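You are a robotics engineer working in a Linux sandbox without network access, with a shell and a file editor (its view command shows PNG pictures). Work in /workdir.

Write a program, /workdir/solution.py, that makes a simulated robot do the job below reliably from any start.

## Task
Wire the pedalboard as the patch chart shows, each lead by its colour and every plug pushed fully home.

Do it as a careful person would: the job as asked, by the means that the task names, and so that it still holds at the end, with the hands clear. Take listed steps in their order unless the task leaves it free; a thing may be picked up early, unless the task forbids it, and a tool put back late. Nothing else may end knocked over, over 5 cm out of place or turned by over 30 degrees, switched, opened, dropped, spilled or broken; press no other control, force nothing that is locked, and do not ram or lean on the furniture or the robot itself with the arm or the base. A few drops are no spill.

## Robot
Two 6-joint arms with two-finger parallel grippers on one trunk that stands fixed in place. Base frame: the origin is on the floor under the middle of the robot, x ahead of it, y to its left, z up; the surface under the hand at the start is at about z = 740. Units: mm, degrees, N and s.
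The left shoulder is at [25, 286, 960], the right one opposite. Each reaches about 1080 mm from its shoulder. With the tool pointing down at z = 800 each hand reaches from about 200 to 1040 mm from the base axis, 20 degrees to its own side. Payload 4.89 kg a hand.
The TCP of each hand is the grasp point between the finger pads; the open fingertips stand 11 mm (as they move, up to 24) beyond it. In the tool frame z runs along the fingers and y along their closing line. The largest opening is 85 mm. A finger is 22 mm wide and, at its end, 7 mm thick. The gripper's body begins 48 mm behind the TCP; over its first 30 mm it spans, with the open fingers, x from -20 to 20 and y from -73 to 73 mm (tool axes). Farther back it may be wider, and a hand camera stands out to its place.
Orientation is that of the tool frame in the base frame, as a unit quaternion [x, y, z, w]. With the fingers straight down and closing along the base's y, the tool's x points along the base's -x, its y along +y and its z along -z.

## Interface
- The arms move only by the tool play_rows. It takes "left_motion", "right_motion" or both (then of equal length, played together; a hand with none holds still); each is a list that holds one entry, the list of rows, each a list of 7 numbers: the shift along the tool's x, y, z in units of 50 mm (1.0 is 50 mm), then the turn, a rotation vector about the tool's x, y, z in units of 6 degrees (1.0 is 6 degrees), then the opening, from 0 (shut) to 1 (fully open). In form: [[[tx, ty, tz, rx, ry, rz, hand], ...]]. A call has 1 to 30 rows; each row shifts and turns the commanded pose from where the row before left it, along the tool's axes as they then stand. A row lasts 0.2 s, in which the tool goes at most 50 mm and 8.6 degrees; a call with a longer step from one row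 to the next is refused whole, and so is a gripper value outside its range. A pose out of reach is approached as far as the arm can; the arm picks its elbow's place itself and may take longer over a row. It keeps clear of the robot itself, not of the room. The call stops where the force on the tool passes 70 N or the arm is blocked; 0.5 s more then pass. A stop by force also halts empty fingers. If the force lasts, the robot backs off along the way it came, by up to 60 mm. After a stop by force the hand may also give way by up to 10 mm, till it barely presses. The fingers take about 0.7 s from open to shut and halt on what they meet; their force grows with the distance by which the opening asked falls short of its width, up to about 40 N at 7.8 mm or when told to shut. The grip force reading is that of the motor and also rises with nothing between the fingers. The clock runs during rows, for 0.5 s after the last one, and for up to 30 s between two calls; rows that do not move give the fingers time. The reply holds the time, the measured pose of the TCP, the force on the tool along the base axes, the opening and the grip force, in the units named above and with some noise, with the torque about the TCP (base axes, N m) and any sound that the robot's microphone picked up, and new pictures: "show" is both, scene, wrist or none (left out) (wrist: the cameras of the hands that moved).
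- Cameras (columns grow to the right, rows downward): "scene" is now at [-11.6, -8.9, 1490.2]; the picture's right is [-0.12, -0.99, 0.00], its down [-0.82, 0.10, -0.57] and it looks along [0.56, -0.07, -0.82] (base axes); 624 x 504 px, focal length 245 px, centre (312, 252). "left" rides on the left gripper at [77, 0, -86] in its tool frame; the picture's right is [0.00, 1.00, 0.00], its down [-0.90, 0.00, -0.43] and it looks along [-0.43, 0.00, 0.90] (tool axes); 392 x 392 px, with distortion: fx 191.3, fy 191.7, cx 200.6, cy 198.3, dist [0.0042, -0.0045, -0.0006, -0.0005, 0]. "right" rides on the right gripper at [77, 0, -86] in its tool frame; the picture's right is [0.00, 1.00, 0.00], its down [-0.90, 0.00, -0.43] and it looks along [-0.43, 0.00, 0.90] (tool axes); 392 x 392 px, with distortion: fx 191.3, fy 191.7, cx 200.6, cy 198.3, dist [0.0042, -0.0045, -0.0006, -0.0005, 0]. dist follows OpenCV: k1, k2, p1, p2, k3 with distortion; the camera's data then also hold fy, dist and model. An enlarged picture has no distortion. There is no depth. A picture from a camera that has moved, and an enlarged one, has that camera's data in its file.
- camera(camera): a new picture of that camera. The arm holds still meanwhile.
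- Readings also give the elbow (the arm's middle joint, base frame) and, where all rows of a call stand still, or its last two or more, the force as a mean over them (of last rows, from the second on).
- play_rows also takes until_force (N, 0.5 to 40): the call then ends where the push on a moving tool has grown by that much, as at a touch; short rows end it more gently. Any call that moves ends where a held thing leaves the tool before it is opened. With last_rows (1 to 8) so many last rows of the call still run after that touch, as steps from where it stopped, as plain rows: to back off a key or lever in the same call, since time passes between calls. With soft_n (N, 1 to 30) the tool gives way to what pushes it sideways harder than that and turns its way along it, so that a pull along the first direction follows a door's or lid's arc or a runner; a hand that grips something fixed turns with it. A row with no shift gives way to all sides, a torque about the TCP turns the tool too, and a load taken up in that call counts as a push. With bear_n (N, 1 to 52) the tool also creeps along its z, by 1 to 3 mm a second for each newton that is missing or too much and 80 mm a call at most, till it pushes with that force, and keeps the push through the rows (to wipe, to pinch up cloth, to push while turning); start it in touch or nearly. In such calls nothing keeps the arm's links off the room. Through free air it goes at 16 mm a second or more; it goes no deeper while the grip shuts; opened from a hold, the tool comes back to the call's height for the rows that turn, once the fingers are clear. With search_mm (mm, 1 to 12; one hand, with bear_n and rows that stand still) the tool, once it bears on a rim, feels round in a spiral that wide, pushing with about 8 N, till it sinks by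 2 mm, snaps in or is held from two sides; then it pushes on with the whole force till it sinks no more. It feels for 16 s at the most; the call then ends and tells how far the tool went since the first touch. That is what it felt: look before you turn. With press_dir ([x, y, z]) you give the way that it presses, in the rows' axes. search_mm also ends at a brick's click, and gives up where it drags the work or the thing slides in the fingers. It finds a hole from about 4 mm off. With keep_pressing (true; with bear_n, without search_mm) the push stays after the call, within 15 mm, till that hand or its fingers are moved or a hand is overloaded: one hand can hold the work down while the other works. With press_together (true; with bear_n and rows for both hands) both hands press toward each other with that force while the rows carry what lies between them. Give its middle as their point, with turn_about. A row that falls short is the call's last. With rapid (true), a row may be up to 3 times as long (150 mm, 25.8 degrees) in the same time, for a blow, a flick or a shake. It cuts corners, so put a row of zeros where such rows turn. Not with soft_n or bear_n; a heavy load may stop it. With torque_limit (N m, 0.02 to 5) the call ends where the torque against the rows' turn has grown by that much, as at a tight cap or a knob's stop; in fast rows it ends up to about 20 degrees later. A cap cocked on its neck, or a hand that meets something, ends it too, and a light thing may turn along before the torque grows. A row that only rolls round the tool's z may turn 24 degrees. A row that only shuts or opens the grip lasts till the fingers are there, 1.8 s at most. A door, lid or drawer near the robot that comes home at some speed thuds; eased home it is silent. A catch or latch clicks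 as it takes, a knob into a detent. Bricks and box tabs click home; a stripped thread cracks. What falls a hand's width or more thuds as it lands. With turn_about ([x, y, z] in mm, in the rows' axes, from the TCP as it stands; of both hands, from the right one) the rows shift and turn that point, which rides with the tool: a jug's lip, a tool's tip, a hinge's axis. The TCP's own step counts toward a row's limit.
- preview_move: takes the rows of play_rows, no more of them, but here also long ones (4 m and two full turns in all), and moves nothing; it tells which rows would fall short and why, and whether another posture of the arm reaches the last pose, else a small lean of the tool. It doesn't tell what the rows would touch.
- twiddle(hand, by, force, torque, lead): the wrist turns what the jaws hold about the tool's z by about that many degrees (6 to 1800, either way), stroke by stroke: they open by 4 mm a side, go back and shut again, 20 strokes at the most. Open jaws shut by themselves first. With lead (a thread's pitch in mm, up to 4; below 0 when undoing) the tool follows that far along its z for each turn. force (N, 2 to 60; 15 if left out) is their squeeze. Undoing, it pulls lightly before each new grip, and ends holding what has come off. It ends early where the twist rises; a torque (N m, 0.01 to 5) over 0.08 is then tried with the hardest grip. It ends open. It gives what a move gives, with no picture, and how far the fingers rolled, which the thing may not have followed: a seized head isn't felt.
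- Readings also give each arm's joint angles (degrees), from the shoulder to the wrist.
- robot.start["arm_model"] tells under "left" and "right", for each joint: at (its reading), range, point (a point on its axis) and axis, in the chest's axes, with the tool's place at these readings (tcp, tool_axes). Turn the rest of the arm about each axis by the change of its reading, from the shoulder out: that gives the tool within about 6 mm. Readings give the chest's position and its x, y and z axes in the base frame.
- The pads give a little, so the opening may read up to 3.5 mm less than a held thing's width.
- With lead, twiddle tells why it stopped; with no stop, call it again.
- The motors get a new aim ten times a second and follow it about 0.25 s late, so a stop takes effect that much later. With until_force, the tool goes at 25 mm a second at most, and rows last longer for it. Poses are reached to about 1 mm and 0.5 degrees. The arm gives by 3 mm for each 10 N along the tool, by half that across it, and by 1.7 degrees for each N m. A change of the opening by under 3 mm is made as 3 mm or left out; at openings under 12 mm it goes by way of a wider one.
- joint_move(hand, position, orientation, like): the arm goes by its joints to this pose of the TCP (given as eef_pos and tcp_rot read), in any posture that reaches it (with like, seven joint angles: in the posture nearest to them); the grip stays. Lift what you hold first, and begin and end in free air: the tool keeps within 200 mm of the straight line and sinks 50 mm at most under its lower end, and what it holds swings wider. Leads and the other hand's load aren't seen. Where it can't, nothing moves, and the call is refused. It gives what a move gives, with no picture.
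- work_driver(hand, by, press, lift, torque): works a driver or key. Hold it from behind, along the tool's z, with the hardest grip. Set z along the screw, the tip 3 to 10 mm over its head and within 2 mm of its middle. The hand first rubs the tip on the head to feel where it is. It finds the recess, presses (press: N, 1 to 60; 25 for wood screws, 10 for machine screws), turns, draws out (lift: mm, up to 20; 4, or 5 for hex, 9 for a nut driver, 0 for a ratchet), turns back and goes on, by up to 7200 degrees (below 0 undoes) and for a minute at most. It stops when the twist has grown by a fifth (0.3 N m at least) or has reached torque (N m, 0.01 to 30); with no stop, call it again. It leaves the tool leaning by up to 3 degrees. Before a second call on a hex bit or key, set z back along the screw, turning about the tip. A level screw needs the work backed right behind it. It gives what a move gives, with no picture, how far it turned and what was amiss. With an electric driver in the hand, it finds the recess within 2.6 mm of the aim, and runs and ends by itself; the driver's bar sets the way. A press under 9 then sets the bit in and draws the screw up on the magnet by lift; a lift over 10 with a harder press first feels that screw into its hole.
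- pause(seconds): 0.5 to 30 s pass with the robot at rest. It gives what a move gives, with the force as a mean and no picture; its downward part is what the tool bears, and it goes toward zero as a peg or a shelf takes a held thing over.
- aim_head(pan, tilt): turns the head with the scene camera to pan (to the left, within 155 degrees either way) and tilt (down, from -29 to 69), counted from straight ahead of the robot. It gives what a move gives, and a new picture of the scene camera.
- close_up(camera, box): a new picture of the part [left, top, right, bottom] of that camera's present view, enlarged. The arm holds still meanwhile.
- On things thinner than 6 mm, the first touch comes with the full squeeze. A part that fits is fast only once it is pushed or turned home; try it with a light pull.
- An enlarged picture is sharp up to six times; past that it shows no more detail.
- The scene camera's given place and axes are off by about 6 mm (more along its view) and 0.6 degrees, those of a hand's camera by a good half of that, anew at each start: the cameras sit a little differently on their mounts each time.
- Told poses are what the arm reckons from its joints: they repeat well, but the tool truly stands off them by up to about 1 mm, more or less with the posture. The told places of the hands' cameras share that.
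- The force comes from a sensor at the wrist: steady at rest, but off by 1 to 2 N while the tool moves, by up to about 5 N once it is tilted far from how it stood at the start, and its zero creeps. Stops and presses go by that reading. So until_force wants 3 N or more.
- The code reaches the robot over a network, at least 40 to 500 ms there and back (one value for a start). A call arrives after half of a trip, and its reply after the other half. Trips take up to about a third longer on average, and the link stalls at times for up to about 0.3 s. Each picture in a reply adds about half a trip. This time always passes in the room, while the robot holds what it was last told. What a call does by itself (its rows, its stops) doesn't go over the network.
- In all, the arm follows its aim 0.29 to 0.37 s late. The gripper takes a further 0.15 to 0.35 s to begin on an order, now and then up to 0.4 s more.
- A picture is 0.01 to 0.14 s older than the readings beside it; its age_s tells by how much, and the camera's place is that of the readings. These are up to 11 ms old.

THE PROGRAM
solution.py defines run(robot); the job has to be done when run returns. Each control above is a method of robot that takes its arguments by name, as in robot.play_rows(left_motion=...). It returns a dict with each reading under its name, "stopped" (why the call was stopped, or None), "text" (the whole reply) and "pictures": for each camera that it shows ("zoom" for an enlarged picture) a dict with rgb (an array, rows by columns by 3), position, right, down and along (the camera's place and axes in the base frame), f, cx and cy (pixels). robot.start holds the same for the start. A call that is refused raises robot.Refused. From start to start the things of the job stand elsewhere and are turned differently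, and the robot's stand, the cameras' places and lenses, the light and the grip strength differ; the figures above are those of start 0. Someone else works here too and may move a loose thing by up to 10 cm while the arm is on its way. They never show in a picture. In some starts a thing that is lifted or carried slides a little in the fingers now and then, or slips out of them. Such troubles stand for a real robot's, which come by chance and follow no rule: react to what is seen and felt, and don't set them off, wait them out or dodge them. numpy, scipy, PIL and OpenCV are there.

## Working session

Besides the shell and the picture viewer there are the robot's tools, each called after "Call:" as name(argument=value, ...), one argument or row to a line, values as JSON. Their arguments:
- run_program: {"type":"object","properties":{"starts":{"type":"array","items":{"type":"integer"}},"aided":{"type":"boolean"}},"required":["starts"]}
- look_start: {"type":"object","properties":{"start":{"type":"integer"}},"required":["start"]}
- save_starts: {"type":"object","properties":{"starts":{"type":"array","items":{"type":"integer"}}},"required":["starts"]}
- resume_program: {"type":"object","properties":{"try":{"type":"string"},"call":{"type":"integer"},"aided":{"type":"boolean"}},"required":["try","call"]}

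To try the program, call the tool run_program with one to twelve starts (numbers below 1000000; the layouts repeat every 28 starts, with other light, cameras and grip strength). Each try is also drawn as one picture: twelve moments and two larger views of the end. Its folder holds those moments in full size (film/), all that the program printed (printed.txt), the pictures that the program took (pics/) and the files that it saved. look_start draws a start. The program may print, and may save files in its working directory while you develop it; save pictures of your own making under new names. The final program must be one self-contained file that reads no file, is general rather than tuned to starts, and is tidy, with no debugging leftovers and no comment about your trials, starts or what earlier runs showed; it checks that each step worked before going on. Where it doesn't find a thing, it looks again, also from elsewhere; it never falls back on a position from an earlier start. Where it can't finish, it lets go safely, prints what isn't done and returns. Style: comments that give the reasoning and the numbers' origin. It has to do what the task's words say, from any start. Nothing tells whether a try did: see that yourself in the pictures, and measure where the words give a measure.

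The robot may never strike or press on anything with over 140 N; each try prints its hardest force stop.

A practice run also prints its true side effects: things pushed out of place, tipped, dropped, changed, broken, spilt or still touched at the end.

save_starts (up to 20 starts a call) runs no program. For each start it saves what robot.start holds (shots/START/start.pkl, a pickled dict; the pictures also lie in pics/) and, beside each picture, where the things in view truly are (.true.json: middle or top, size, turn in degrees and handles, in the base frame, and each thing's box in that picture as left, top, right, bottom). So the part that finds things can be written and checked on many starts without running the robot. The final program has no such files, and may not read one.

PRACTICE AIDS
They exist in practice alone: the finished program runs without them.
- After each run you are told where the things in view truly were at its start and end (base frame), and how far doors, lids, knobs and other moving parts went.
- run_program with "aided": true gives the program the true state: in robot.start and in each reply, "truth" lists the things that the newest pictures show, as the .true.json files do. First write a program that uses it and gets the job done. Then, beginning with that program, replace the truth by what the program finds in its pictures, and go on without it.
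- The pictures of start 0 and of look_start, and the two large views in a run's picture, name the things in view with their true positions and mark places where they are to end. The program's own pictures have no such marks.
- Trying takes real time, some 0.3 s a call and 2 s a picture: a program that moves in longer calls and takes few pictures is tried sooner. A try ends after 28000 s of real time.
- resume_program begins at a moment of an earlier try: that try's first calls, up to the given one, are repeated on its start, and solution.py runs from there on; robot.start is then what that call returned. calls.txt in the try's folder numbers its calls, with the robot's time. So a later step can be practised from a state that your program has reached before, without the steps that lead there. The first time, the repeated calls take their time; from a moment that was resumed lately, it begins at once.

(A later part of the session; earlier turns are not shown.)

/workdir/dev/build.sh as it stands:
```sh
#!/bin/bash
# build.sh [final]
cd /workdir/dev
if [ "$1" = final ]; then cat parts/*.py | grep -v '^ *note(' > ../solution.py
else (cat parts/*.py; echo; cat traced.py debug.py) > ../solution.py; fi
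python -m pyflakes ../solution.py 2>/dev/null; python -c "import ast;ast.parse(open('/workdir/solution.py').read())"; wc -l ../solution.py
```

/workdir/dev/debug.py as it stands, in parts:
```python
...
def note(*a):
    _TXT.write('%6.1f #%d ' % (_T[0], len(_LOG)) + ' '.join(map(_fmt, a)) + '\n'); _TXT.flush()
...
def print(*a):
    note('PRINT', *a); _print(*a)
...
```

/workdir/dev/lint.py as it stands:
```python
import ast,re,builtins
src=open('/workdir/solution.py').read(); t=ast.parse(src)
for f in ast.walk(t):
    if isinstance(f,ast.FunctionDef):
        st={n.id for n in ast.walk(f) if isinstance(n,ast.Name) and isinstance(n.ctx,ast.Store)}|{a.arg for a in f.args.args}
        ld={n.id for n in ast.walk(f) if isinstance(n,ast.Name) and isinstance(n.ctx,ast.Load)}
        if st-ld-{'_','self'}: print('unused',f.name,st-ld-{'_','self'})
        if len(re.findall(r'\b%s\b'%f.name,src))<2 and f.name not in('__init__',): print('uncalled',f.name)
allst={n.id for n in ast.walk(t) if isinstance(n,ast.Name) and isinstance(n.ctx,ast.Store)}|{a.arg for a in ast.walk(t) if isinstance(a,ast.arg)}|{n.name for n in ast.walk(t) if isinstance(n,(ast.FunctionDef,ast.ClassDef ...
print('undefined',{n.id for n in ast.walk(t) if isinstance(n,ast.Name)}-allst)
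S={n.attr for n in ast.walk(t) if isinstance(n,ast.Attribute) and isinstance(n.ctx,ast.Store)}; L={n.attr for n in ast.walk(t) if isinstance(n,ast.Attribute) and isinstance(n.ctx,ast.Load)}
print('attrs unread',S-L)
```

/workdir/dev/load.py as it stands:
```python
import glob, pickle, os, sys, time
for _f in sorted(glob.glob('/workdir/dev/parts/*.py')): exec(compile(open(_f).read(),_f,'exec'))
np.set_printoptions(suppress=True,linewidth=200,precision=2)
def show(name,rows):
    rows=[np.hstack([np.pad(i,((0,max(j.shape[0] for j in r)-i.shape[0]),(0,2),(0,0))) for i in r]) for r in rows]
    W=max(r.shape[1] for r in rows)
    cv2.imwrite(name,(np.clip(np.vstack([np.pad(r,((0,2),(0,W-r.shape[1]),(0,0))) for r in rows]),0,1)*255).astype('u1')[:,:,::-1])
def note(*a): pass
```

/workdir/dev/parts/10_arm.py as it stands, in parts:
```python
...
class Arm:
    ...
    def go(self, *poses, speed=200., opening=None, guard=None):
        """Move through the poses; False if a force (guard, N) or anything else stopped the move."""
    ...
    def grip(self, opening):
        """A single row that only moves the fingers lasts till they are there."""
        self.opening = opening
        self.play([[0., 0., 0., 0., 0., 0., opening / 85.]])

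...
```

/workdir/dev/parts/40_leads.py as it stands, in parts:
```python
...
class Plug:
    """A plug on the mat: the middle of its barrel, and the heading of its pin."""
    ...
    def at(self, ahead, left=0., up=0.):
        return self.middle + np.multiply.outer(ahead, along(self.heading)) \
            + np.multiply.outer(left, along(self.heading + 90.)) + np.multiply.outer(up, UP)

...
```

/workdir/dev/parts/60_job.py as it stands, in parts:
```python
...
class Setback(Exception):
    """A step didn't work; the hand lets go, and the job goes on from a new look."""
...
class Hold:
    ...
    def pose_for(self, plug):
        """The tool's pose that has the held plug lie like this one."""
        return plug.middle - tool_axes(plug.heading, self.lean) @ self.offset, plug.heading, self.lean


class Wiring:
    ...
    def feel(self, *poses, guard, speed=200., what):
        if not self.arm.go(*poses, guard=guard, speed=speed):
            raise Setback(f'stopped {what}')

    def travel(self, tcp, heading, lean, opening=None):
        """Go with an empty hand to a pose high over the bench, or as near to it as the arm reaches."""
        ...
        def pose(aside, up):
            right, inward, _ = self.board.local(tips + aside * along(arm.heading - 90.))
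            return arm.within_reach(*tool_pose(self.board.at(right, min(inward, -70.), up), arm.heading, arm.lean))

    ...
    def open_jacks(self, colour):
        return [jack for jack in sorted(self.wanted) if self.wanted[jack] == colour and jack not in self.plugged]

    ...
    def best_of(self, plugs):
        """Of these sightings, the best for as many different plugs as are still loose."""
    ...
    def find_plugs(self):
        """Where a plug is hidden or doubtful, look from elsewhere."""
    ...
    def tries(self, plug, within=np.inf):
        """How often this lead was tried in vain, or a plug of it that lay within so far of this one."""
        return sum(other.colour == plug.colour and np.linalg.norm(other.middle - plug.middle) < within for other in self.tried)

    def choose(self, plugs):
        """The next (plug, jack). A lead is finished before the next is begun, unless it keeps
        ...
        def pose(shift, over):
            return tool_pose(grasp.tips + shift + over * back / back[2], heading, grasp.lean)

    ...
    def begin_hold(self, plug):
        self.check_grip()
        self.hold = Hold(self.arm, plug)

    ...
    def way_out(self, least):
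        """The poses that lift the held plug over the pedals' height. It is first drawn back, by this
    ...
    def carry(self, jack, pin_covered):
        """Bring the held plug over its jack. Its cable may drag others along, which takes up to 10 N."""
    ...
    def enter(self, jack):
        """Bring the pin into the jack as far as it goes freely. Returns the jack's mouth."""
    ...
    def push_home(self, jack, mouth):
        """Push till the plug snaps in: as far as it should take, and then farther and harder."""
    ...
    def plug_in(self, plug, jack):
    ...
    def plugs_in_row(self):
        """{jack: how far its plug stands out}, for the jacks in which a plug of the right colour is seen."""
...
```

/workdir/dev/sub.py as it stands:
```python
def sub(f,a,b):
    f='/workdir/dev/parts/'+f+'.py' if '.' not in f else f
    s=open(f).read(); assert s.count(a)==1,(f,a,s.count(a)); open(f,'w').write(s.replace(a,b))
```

View /workdir/dev/t.png

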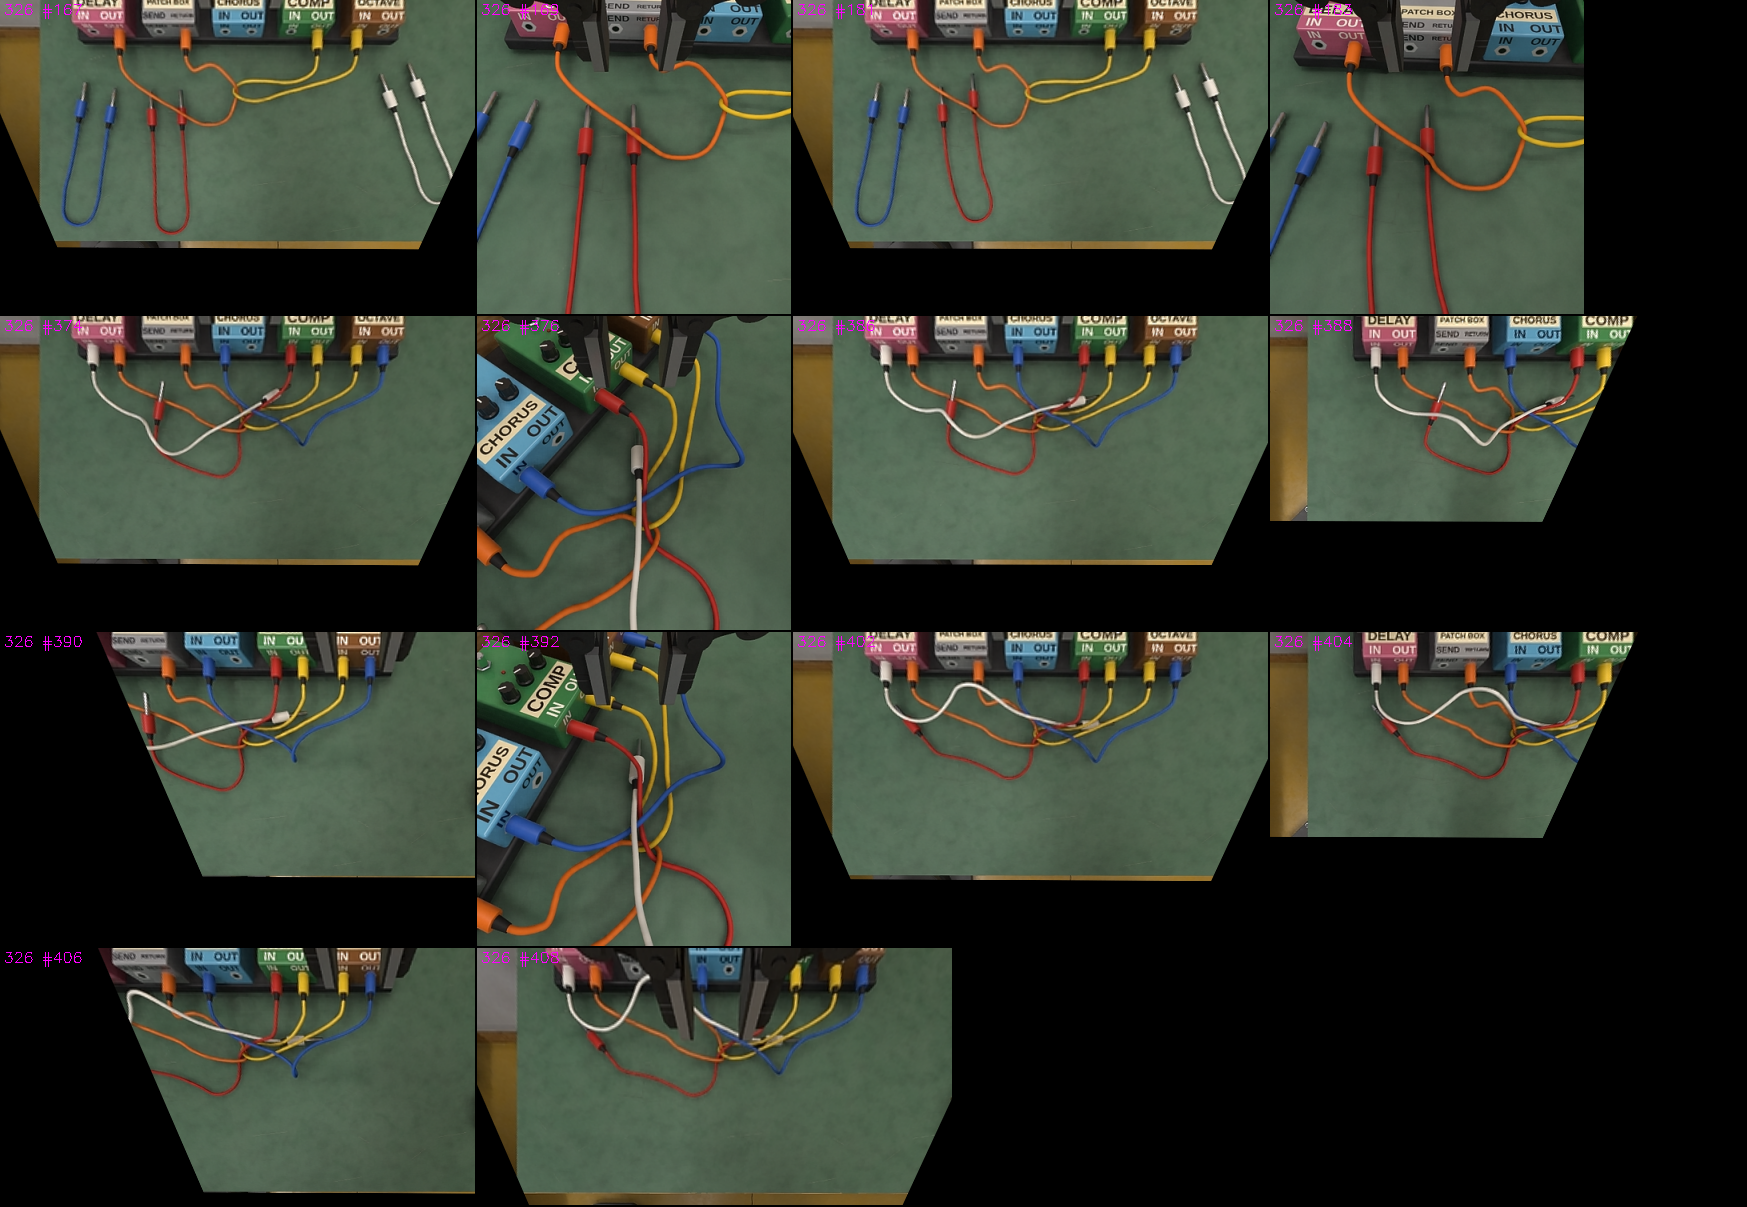

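```bash
cd /workdir/dev && cat > t_stand.py <<'E'
import pickle,glob,numpy as np,re
rows=[]
for d in sorted(glob.glob('runs/02[2-9]_*')+glob.glob('runs/03*')+glob.glob('runs/01[5-9]_*')+glob.glob('runs/020_*')):
    try: L=pickle.load(open(d+'/log.pkl','rb'))
    except Exception: continue
    R=[(i,e) for i,e in enumerate(L) if e['name']=='play_rows' and 'right_motion' in e['args']]
    for k,(i,e) in enumerate(R):
        w=[x.split(':')[0] for x in e['where'] if not x.startswith('_drop')]
        if w[:2]==['grip','take'] and e['args']['right_motion'][0][0][6]==0:
            # force before the descent: last reading at least 12 mm higher
            z=R[k-1][1]['reply']['right_eef_pos'][2]
            up=next(x for _,x in R[k-1::-1] if x['reply']['right_eef_pos'][2]>z+10)
            f=R[k-1][1]['reply']['right_wrist_force'][2]-up['reply']['right_wrist_force'][2]
            rows.append((f,e['reply']['right_wrist_force'][2]-up['reply']['right_wrist_force'][2],e['reply']['right_finger_gap'],w[2],d[5:],i+1,e['reply']['stopped'],re.findall('heard: ([a-z, ]*)',e['reply']['text'])))
print(len(rows)); f=np.array([r[0] for r in rows]); print(np.percentile(f,[1,10,50,90,95,99]))
for r in sorted(rows,key=lambda r:-r[0])[:25]: print('%.1f %.1f'%r[:2],*r[2:])
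print()
for r in sorted(rows,key=lambda r:-r[1])[:12]: print('%.1f %.1f'%r[:2],*r[2:])
print([r for r in rows if r[6] or r[7]])
E
timeout 550 python t_stand.py
```

```text
665
[-0.8   -0.4    0.2    1.     1.4    6.136]
8.5 8.5 0.0 drag_out 017_start65 105 None []
8.1 7.4 0.0 drag_out 031_start308 329 None []
7.7 6.4 13.9 plug_in 031_start308 374 None []
7.1 7.9 0.0 drag_out 031_start308 360 None []
6.6 7.1 14.0 plug_in 020_start106 230 None []
6.5 7.1 13.6 plug_in 017_start65 187 None []
6.2 7.7 8.1 drag_out 031_start329 302 None []
6.1 6.7 13.6 plug_in 017_start68 210 None []
6.0 7.5 14.0 plug_in 020_start96 238 None []
5.4 6.5 13.5 plug_in 031_start317 148 None []
5.4 7.2 13.9 plug_in 031_start317 257 None []
5.0 5.9 13.7 plug_in 016_start5 164 None []
4.8 6.5 14.5 plug_in 020_start102 124 None []
4.3 3.9 0.3 drag_out 016_start20 161 None []
4.1 2.5 6.8 plug_in 031_start326 174 stopped in row 1 (right hand): the force on the tool passed its limit at 70 N (the readings are from after the stop); the commanded pose is now the measured one ['thud, thud']
3.9 3.7 13.6 plug_in 031_start332 261 None []
3.7 -0.1 0.0 plug_in 031_start326 397 None []
3.6 0.4 0.0 drag_out 031_start308 344 None []
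3.6 4.0 13.7 plug_in 017_start61 153 None []
3.4 0.8 0.0 plug_in 020_start96 211 None []
2.3 -0.4 0.0 plug_in 031_start326 381 None []
2.0 1.4 13.9 plug_in 016_start23 129 None []
2.0 0.8 13.9 plug_in 017_start82 113 None []
2.0 0.9 13.9 plug_in 020_start87 163 None []
2.0 0.7 13.9 plug_in 020_start87 233 None []

8.5 8.5 0.0 drag_out 017_start65 105 None []
7.1 7.9 0.0 drag_out 031_start308 360 None []
6.2 7.7 8.1 drag_out 031_start329 302 None []
6.0 7.5 14.0 plug_in 020_start96 238 None []
8.1 7.4 0.0 drag_out 031_start308 329 None []
5.4 7.2 13.9 plug_in 031_start317 257 None []
6.5 7.1 13.6 plug_in 017_start65 187 None []
6.6 7.1 14.0 plug_in 020_start106 230 None []
6.1 6.7 13.6 plug_in 017_start68 210 None []
4.8 6.5 14.5 plug_in 020_start102 124 None []
5.4 6.5 13.5 plug_in 031_start317 148 None []
7.7 6.4 13.9 plug_in 031_start308 374 None []
[(4.1, 2.5, 6.8, 'plug_in', '031_start326', 174, 'stopped in row 1 (right hand): the force on the tool passed its limit at 70 N (the readings are from after the stop); the commanded pose is now the measured one', ['thud, thud'])]
```

```bash
cd /workdir/dev && cat sub.py; python - <<'E'
import pickle,glob,numpy as np
out=[]
for d in sorted(glob.glob('runs/030_*')+glob.glob('runs/031_*')):
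    L=pickle.load(open(d+'/log.pkl','rb')); m,h,*_=L[-1]['state']
    a=np.radians(h); inw=np.array([np.cos(a),np.sin(a)]); r=np.array([np.sin(a),-np.cos(a)])
    print(d[5:], m.round(), round(h), 'far', (m[:2]+60*r-480*inw).round())
E
```

```text
def sub(f,a,b):
    f='/workdir/dev/parts/'+f+'.py' if '.' not in f else f
    s=open(f).read(); assert s.count(a)==1,(f,a,s.count(a)); open(f,'w').write(s.replace(a,b))
030_start212 [799. -40. 784.] 47 far [ 516. -432.]
030_start213 [757.   7. 784.] 48 far [ 478. -388.]
030_start214 [812. 113. 784.] 45 far [ 513. -267.]
030_start215 [760.  75. 782.] 43 far [ 448. -295.]
030_start216 [691.  -8. 784.] 46 far [ 397. -392.]
030_start217 [740. -50. 784.] 46 far [ 448. -436.]
030_start218 [768. -78. 783.] 43 far [ 457. -448.]
030_start219 [733. -51. 783.] 45 far [ 436. -433.]
030_start220 [716.  36. 785.] 44 far [ 414. -342.]
030_start221 [791.  31. 784.] 46 far [ 500. -355.]
030_start222 [735.  20. 783.] 45 far [ 439. -363.]
030_start223 [763.  58. 784.] 46 far [ 470. -326.]
031_start308 [735.  33. 784.] 44 far [ 430. -342.]
031_start311 [810. -53. 784.] 44 far [ 508. -431.]
031_start314 [766.  -2. 783.] 47 far [ 481. -394.]
031_start317 [690.   4. 784.] 48 far [ 413. -393.]
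031_start320 [801.  39. 785.] 42 far [ 485. -327.]
031_start323 [758.  11. 783.] 44 far [ 455. -365.]
031_start326 [810. 112. 783.] 45 far [ 514. -270.]
031_start329 [740. -51. 784.] 45 far [ 446. -435.]
031_start332 [718.  38. 783.] 46 far [ 427. -349.]
031_start335 [761.  58. 782.] 45 far [ 466. -326.]
```

```bash
cd /workdir/dev && cat > ed8.py <<'E'
from sub import sub
sub('60_job', '''        # A finger that only grazes a neighbour gets past it at a second, firmer go.
        if not arm.go(pose(grasp.aside, 0.), speed=10., guard=5.):
            self.feel(pose(grasp.aside, 0.), speed=10., guard=9., what='beside the plug')
        if np.linalg.norm(grasp.aside) > 1.:
            arm.go(pose(0., 0.), speed=15.)
        arm.grip(0.)
''', '''        # A finger that only grazes a neighbour gets past it at a second, firmer go.
        if not arm.go(pose(grasp.aside, 0.), speed=10., guard=5.):
            self.feel(pose(grasp.aside, 0.), speed=10., guard=9., what='beside the plug')
        # A finger that bears on a cable would jam on it as it shuts. The arm gives 0.3 mm a newton.
        bearing = (arm.force - free)[2]
        if np.linalg.norm(grasp.aside) > 1. or bearing > 3.:
            arm.go(pose(0., 1. + 0.3 * bearing if bearing > 3. else 0.), speed=15.)
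        arm.grip(0.)
''')
sub('60_job', '''        if grasp.entry is None:
            self.travel(*pose(grasp.aside, 85.), opening=grasp.opening)
            self.feel(pose(grasp.aside, 18.), guard=5., what='over the plug')
        else:
            self.travel(*pose(grasp.entry, 85.), opening=0.)
            self.feel(''', '''        if grasp.entry is None:
            self.travel(*pose(grasp.aside, 85.), opening=grasp.opening)
            free = arm.force
            self.feel(pose(grasp.aside, 18.), guard=5., what='over the plug')
        else:
            self.travel(*pose(grasp.entry, 85.), opening=0.)
            free = arm.force
            self.feel(''')
sub('60_job', '''        if not plugs:
            # One that slipped from the fingers may hang in its jack; the last check sees to that.
            self.plugged.update(self.plugs_in_row())
            raise Setback('no loose plug is to be seen')
        return plugs
''', '''        if len(plugs) < len(self.wanted) - len(self.plugged):
            # One that slipped from the fingers may hang in its jack; the last check sees to that.
            self.plugged.update(self.plugs_in_row())
        return self.best_of(plugs)
''')
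sub('60_job', '''    def press_again(self, jack):
        """Take a plug that should stand in its jack afresh, well behind its shoulder, and push it home."""
        self.pressed.append(jack)
        plug =''', '''    def take_seated(self, jack):
        """Take a plug that should stand in its jack, well behind its shoulder."""
        plug =''')
sub('60_job', '''        self.begin_hold(plug)
        self.arm.snapped = False
        # A plug that hangs''', '''        self.begin_hold(plug)

    def press_again(self, jack):
        self.pressed.append(jack)
        self.take_seated(jack)
        self.arm.snapped = False
        # A plug that hangs''')
sub('60_job', '''    def let_go(self):
''', '''    def tow_lead(self, jack):
        """The other plug of this jack's lead lies hidden or caught under other leads. The lead is
        unplugged, towed out onto the open mat by this plug, and plugged in again."""
        self.take_seated(jack)
        self.feel(self.hold.pose_for(self.seated(jack, self.HOME + 12.)), speed=15., guard=24., what='in drawing a plug')
        # The other plug trails some 320 mm behind, and so stops just outside the loops.
        far = Plug(self.hold.colour, self.board.at(60., -480., 40.), self.board.heading)
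        note('tow lead', jack)
        self.arm.go(*self.way_out(0.), self.hold.pose_for(far), guard=11.)
        self.carry(jack, False)
        self.push_home(jack, self.enter(jack))

    def let_go(self):
''')
sub('60_job', '''    def step(self):
''', '''    def next_plug(self):
        plugs = self.find_plugs()
        for jack in sorted(self.plugged):
            seated = self.seated(jack)
            seen = any(plug.colour == seated.colour for plug in plugs)
            if self.open_jacks(seated.colour) and (not seen or self.tries(seated) % 5 == 4):
                self.tried.append(seated)
                self.tow_lead(jack)
                return
        if not plugs:
            raise Setback('no loose plug is to be seen')
        plug, jack = self.choose(plugs)
        try:
            self.plug_in(plug, jack)
        finally:
            if jack not in self.plugged:
                self.tried.append(plug)

    def step(self):
''')
sub('60_job', '''            plug, jack = self.choose(self.find_plugs())
            try:
                self.plug_in(plug, jack)
            finally:
                if jack not in self.plugged:
                    self.tried.append(plug)
''', '''            self.next_plug()
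''')
E
python ed8.py && grep -n 'look_down<\|survey' runs/031_start326/log.txt | head -0; python - <<'E'
import pickle
for d,lo,hi in (('031_start326',425,445),('031_start314',295,330)):
    L=pickle.load(open('/workdir/dev/runs/'+d+'/log.pkl','rb'))
    print(d,[i+1 for i,e in enumerate(L) if lo<=i<=hi and e['name']=='play_rows' and any(w.startswith('survey') for w in e['where'])])
E
sed -n 426,432p runs/031_start326/calls.txt | cut -c1-150
```

```text
031_start326 [430, 440]
031_start314 [303, 317, 327]
426 1275.3 s play_rows
427 1276.7 s play_rows
428 1280.9 s play_rows
429 1282.5 s play_rows
430 1291.6 s play_rows
431 1291.8 s close_up
432 1301.1 s play_rows
```

```bash
cd /workdir/dev && python resume.py 031_326 430 6 && grep -c _dropping ../solution.py; python lint.py
```

```text
1673 ../solution.py
0
uncalled __getattr__
undefined set()
attrs unread set()
```

Call:
resume_program(
  try="031_start326",
  call=430,
)

```text
start 326: the program ran to its end; ended at 1713 s after 95 calls; force stops 1, the hardest at 70 N; side effects: none; picture: runs/032_start326/film.png
truly, at the start (base frame, mm): red patch lead middle [571.0, 27.0, 743.0]; red patch plug middle [635.0, 131.0, 747.0], turned -43.0 degrees; red patch plug middle [670.0, 99.0, 747.0], turned -43.0 degrees; yellow patch lead middle [716.0, -86.0, 744.0]; yellow patch plug middle [806.0, -4.0, 747.0], turned -60.0 degrees; yellow patch plug middle [830.0, -47.0, 747.0], turned -61.0 degrees; blue patch lead middle [480.0, 133.0, 743.0]; blue patch plug middle [565.0, 219.0, 747.0], turned -56.0 degrees; blue patch plug middle [592.0, 180.0, 747.0], turned -56.0 degrees; white patch lead middle [897.0, -234.0, 743.0]; white patch plug middle [923.0, -115.0, 747.0], turned -24.0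 degrees; white patch plug middle [966.0, -134.0, 747.0], turned -24.0 degrees; orange patch lead middle [653.0, -76.0, 744.0]; orange patch plug middle [701.0, 37.0, 747.0], turned -34.0 degrees; orange patch plug middle [740.0, 6.0, 747.0], turned -33.0 degrees; pointer knob middle [918.0, -367.0, 748.0], turned -15.0 degrees
truly, at the end (base frame, mm): red patch lead middle [723.0, 59.0, 763.0]; red patch plug middle [729.0, 192.0, 784.0], turned -45.0 degrees; red patch plug middle [863.0, 58.0, 784.0], turned -45.0 degrees; yellow patch lead middle [813.0, -5.0, 764.0]; yellow patch plug middle [890.0, 31.0, 784.0], turned -45.0 degrees; yellow patch plug middle [930.0, -10.0, 784.0], turned -46.0 degrees; blue patch lead middle [814.0, -18.0, 777.0]; blue patch plug middle [957.0, -37.0, 784.0], turned -46.0 degrees; blue patch plug middle [796.0, 125.0, 784.0], turned -45.0 degrees; white patch lead middle [712.0, 128.0, 793.0]; white patch plug middle [823.0, 98.0, 784.0], turned -45.0 degrees; white patch plug middle [662.0, 260.0, 784.0], turned -45.0 degrees; orange patch lead middle [714.0, 103.0, 769.0]; orange patch plug middle [689.0, 232.0, 784.0], turned -45.0 degrees; orange patch plug middle [756.0, 165.0, 784.0], turned -45.0 degrees; pedalboard middle [863.0, 164.0, 780.0], turned -45.0 degrees
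Setback: it is no longer where it was.
Setback: it is no longer where it was.
Setback: it is no longer where it was.
Setback: it is no longer where it was.
Not done: too many setbacks. Plugs left out: none.
```

```bash
cd /workdir/dev && cut -c1-200 runs/032_start326/log.txt | sed -n 1,170p | grep -v 'rise\|shift:153<draw_out'; python view.py survey 032_326
```

```text
1295.1 #3     go:139<travel:919<look_down:1060 [ 739.    41.1 1033.5] F [ 0.3  0.2 -0.4] gap 24.4
1295.1 #4 moved [0.5 0.3] 0.1 False
1304.7 #5     go:139<travel:919<look_down:1060 [-190.5  -51.5  195.1] F [-0.  -0.1  0.1] gap 24.4
1321.6 #7     go:139<travel:919<look_down:1060 [ 191.  -117.5  193.6] F [-0.4 -0.2  0. ] gap 24.4
1331.5 #9     go:139<travel:919<look_down:1060 [   0.5 -212.6  213.8] F [ 0.4 -0.  -0.8] gap 24.4
1331.5 #10 find_plugs -> (white@[-170.  -14.]/105/0.64)
1331.5 #10 choose -> (white@[-170.  -14.]/105/0.64 5)
1342.6 #11     go:139<travel:919<look_over:1210 [-112.6   -1.8  190.1] F [-0.  -0.6  0.1] gap 85.2
1342.6 #12 closer white@[-170.  -14.]/105/0.64 None gone False
1342.6 #12 PRINT Setback: it is no longer where it was.
1350.3 #13     go:139<travel:919<look_down:1060 [  -0.5 -100.7  249.8] F [-0.1  0.4 -0.7] gap 24.0
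1350.3 #14 moved [-0.  -0.2] -0.1 False
1359.9 #15     go:139<travel:919<look_down:1060 [-190.3  -52.6  194.6] F [ 0.2 -0.2 -0.4] gap 24.0
1376.8 #17     go:139<travel:919<look_down:1060 [ 191.  -116.9  193.8] F [-0.7  0.1 -0.5] gap 24.0
1386.7 #19     go:139<travel:919<look_down:1060 [   0.5 -212.3  214.3] F [ 0.1 -0.1 -0.4] gap 24.0
1386.7 #20 find_plugs -> (white@[-170.  -13.]/104/0.66)
1386.7 #20 choose -> (white@[-170.  -13.]/104/0.66 5)
1397.7 #21     go:139<travel:919<look_over:1210 [-112.1   -2.4  190.3] F [ 0.1  0.3 -0.1] gap 85.2
1397.7 #22 closer white@[-170.  -13.]/104/0.66 None gone False
1397.7 #22 PRINT Setback: it is no longer where it was.
1405.4 #23     go:139<travel:919<look_down:1060 [  -0.2 -100.6  250.4] F [-0.2 -0.1 -0.3] gap 24.0
1405.4 #24 moved [ 0. -0.] 0.0 False
1414.9 #25     go:139<travel:919<look_down:1060 [-190.7  -53.1  193.7] F [ 0.1  0.4 -0.2] gap 24.0
1431.7 #27     go:139<travel:919<look_down:1060 [ 191.3 -116.7  194.7] F [-0.4 -0.1 -0.7] gap 24.0
1441.7 #29     go:139<travel:919<look_down:1060 [  -1.2 -212.9  214.5] F [-0.1 -0.4 -0.9] gap 24.0
1441.7 #30 find_plugs -> (white@[-171.  -14.]/103/0.62)
1441.7 #30 choose -> (white@[-171.  -14.]/103/0.62 5)
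1452.7 #31     go:139<travel:919<look_over:1210 [-113.    -3.   188.6] F [0.2 0.1 0. ] gap 85.2
1452.7 #32 closer white@[-171.  -14.]/103/0.62 None gone False
1452.7 #32 PRINT Setback: it is no longer where it was.
1460.3 #33     go:139<travel:919<look_down:1060 [  -0.4 -100.5  249.6] F [-0.2  0.4 -0.6] gap 24.0
1460.3 #34 moved [-0.5 -0. ] 0.0 False
1469.8 #35     go:139<travel:919<look_down:1060 [-190.2  -52.7  193.9] F [ 0.3  0.1 -0.5] gap 24.0
1486.8 #37     go:139<travel:919<look_down:1060 [ 191.6 -117.6  194. ] F [-0.6  0.1 -0.5] gap 24.0
1496.7 #39     go:139<travel:919<look_down:1060 [  -0.7 -211.8  213.8] F [0.5 0.1 0. ] gap 24.0
1496.7 #40 find_plugs -> (white@[-171.  -14.]/103/0.61)
1496.7 #40 choose -> (white@[-171.  -14.]/103/0.61 5)
1507.7 #41     go:139<travel:919<look_over:1210 [-111.9   -3.1  189. ] F [-0.4  0.   0. ] gap 85.2
1507.7 #42 closer white@[-171.  -14.]/103/0.61 None gone False
1507.7 #42 PRINT Setback: it is no longer where it was.
1515.4 #43     go:139<travel:919<look_down:1060 [  -0.1 -100.5  250.6] F [ 0.2  0.1 -0.6] gap 23.6
1515.4 #44 moved [0.5 0. ] 0.0 False
1525.0 #45     go:139<travel:919<look_down:1060 [-190.4  -51.6  194. ] F [ 0.3 -0.3 -0.3] gap 23.6
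1541.8 #47     go:139<travel:919<look_down:1060 [ 191.2 -118.3  193.3] F [ 0.2  0.1 -1. ] gap 23.6
1551.7 #49     go:139<travel:919<look_down:1060 [  -0.  -212.6  214. ] F [ 0.4  0.2 -0.3] gap 23.6
1559.1 #51     go:139<travel:919<plugs_in_row:1470 [ -1.6 -62.2 194.3] F [ 0.2 -0.4 -0.8] gap 84.8
1559.1 #56 find_plugs -> ()
1571.2 #57     go:139<travel:919<take_seated:1445 [-208.5  -28.1   90.1] F [ 0.5  0.1 -0.2] gap 24.4
1571.2 #58 press 0 [11.9  0.2  0.1]
1575.3 #59     go:139<feel:911<take_seated:1454 [-208.9  -19.9   19.4] F [0.5 0.1 0.2] gap 24.4
1576.8 #60     grip:158<take_seated:1455<tow_lead:1531 [-208.4  -19.3   19.5] F [-0.4 -0.5  0.3] gap 14.0
1580.4 #61     go:139<feel:911<tow_lead:1532 [-208.6  -59.8   20.5] F [ 0.6  0.3 -0.1] gap 13.6 heard: pop
1580.4 #61 tow lead 0
1604.7 #62     go:139<tow_lead:1536<next_plug:1565 [  59.5 -485.8   60. ] F [-0.5  0.2 -0.4] gap 13.6
1628.8 #63     go:139<carry:1311<tow_lead:1537 [-210.1  -73.7   62.7] F [ 0.6 -0.3 -0.2] gap 13.6
1631.5 #64     go:139<feel:911<line_up:1336 [-209.3  -60.1   20.3] F [ 0.4  0.1 -0.3] gap 13.6
1631.5 #65 in hand [-0.1  0.6 -0.2]
1631.5 #65 dip 0.5
1631.5 #65 jack 0 seen -0.2 -0.4
1633.1 #66     go:139<feel:911<line_up:1367 [-208.6  -52.8   19.5] F [ 0.4 -0.4  0. ] gap 13.6
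1637.0 #67     go:139<shift:153<push:1378 [-208.4  -35.4   19.1] F [ 1.  -3.1  0.1] gap 13.6
1637.0 #67 push 13.0 True snapped False depth 13.0 force 3.1
1638.0 #68     go:139<shift:153<push:1381 [-208.4  -35.4   19.1] F [ 0.8 -3.1  0. ] gap 13.6
1641.5 #69     go:139<shift:153<push:1378 [-209.1  -16.9   19.7] F [  0.3 -12.7   1.7] gap 13.6 heard: snap
1641.5 #69 push 33.5 True snapped True depth 31.4 force 12.7
1642.5 #70     go:139<shift:153<push:1381 [-209.   -17.    19.5] F [-1.1 -2.8 -0.5] gap 13.6
1644.0 #71     grip:158<release:1414<push_home:1410 [-208.3  -16.    19.2] F [ 0.1 -0.5 -0.2] gap 24.4
1661.3 #74     go:139<travel:919<look_down:1060 [ -0.5 -99.6 250. ] F [ 0.2 -0.1 -0.2] gap 23.6
1661.3 #75 moved [-1.2  1.5] -0.3 False
1661.3 #75 find_plugs -> (white@[  41. -190.]/-141/0.99)
1661.3 #75 choose -> (white@[  41. -190.]/-141/0.99 5)
1668.5 #76     go:139<travel:919<hover:1216 [  29.8 -176.8  131.4] F [ 0.2 -0.2 -0.4] gap 23.6
1668.5 #77 closer white@[  41. -190.]/-141/0.99 white@[  43. -193.]/-141/1.07 gone False
1668.5 #77 grasp Grasp(white@[  43. -193.]/-141/1.07 lean 5 room 5.0 open 24.0 aside 0.0 entry None) covered False
1672.3 #78     go:139<travel:919<take:1239 [  35.8 -183.8   67.7] F [ 0.3  0.  -0.1] gap 23.6
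1675.9 #79     go:139<feel:911<take:1241 [  39.7 -187.9   -0.1] F [ 0.1 -0.4 -0.3] gap 23.6
1678.6 #80     go:139<take:1248<plug_in:1428 [  40.5 -188.5  -17.4] F [ 0.6 -0.3  0. ] gap 23.6
1680.2 #81     grip:158<take:1254<plug_in:1428 [  40.5 -188.5  -17.3] F [ 0.3 -0.3  0.1] gap 14.0
1680.2 #82 in hand [-2.2 -0.1 -1.1]
1689.7 #83     go:139<carry:1311<plug_in:1434 [ 19.8 -69.9  63.1] F [ 0.  -0.4 -0.2] gap 14.0
1692.3 #84     go:139<feel:911<line_up:1336 [ 19.  -56.4  20.4] F [ 0.8  0.1 -0.4] gap 14.0
1692.3 #85 in hand [-1.   1.1 -0.9]
1692.3 #85 dip 2.7
1693.8 #86     go:139<feel:911<line_up:1336 [ 20.4 -55.4  19. ] F [0.4 0.1 0.2] gap 13.6
1693.8 #87 in hand [-0.1 -0.3 -0. ]
1693.8 #87 dip 0.1
1693.8 #87 jack 5 seen 0.4 -0.0
1695.4 #88     go:139<feel:911<line_up:1367 [ 19.8 -47.9  19.1] F [ 0.1 -0.4 -0.4] gap 13.6
1699.3 #89     go:139<shift:153<push:1378 [ 20.  -31.5  18.6] F [ 0.2 -3.   0.4] gap 13.6
1699.3 #89 push 13.0 True snapped False depth 12.3 force 3.0
1700.6 #90     go:139<shift:153<push:1381 [ 19.9 -31.8  18.5] F [-0.2 -0.5  0. ] gap 13.6
1704.2 #91     go:139<shift:153<push:1378 [ 20.1 -13.9  19. ] F [ -0.2 -10.8   2.4] gap 13.6 heard: snap
1704.2 #91 push 33.5 True snapped True depth 29.6 force 10.8
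1705.3 #92     go:139<shift:153<push:1381 [ 20.1 -14.1  18.7] F [ 0.2 -0.4 -0.5] gap 13.6
1706.8 #93     grip:158<release:1414<push_home:1410 [ 19.8 -14.4  18.6] F [-0.1 -0.6  0. ] gap 24.4
1712.6 #95 PRINT Not done: too many setbacks. Plugs left out: none.
1712.6 #95 cpu 6.7
```

View /workdir/runs/032_start326/film.png

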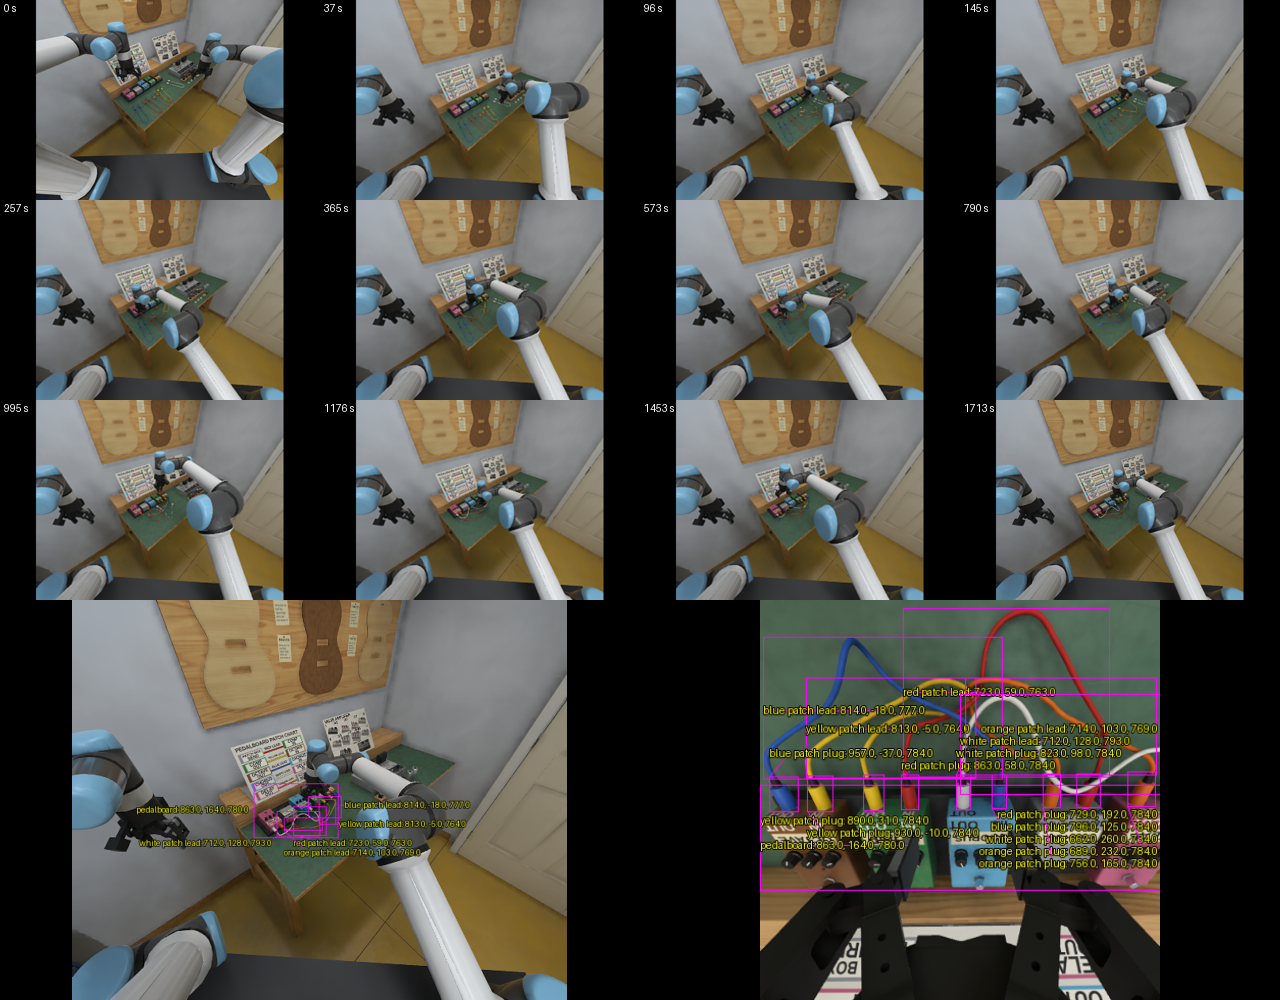

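```bash
cd /workdir/dev && python resume.py 031_314 303 14
```

```text
1673 ../solution.py
```

Call:
resume_program(
  try="031_start314",
  call=303,
)

```text
start 314: the program ran to its end; ended at 2668 s after 369 calls; force stops 0; side effects: none; picture: runs/033_start314/film.png
truly, at the start (base frame, mm): red patch lead middle [544.0, -99.0, 744.0]; red patch plug middle [606.0, -1.0, 747.0], turned -46.0 degrees; red patch plug middle [647.0, -25.0, 747.0], turned -44.0 degrees; yellow patch lead middle [689.0, -217.0, 744.0]; yellow patch plug middle [769.0, -124.0, 747.0], turned -50.0 degrees; yellow patch plug middle [797.0, -165.0, 747.0], turned -52.0 degrees; blue patch lead middle [512.0, -48.0, 744.0]; blue patch plug middle [558.0, 71.0, 747.0], turned -32.0 degrees; blue patch plug middle [589.0, 36.0, 747.0], turned -29.0 degrees; white patch lead middle [788.0, -306.0, 743.0]; white patch plug middle [839.0, -196.0, 747.0], turned -36.0 degrees; white patch plug middle [878.0, -224.0, 747.0], turned -36.0 degrees; orange patch lead middle [645.0, -191.0, 744.0]; orange patch plug middle [676.0, -74.0, 747.0], turned -27.0 degrees; orange patch plug middle [720.0, -96.0, 747.0], turned -27.0 degrees; pedalboard middle [814.0, 51.0, 780.0], turned -43.0 degrees
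truly, at the end (base frame, mm): red patch lead middle [668.0, -59.0, 764.0]; red patch plug middle [680.0, 74.0, 784.0], turned -43.0 degrees; red patch plug middle [819.0, -55.0, 784.0], turned -44.0 degrees; yellow patch lead middle [787.0, -185.0, 764.0]; yellow patch plug middle [847.0, -81.0, 784.0], turned -43.0 degrees; yellow patch plug middle [888.0, -120.0, 784.0], turned -43.0 degrees; blue patch lead middle [610.0, -138.0, 757.0]; blue patch plug middle [749.0, 9.0, 784.0], turned -43.0 degrees; blue patch plug middle [511.0, -253.0, 654.0], turned -115.0 degrees; white patch lead middle [637.0, -1.0, 771.0]; white patch plug middle [777.0, -16.0, 784.0], turned -44.0 degrees; white patch plug middle [611.0, 139.0, 784.0], turned -43.0 degrees; orange patch lead middle [627.0, -16.0, 763.0]; orange patch plug middle [638.0, 113.0, 784.0], turned -43.0 degrees; orange patch plug middle [708.0, 48.0, 784.0], turned -43.0 degrees; pedalboard middle [814.0, 51.0, 780.0], turned -43.0 degrees
Setback: it is no longer where it was.
Setback: neither the plug nor its cable can be reached.
Setback: neither the plug nor its cable can be reached.
Setback: neither the plug nor its cable can be reached.
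Not done: too many setbacks. Plugs left out: blue.
```

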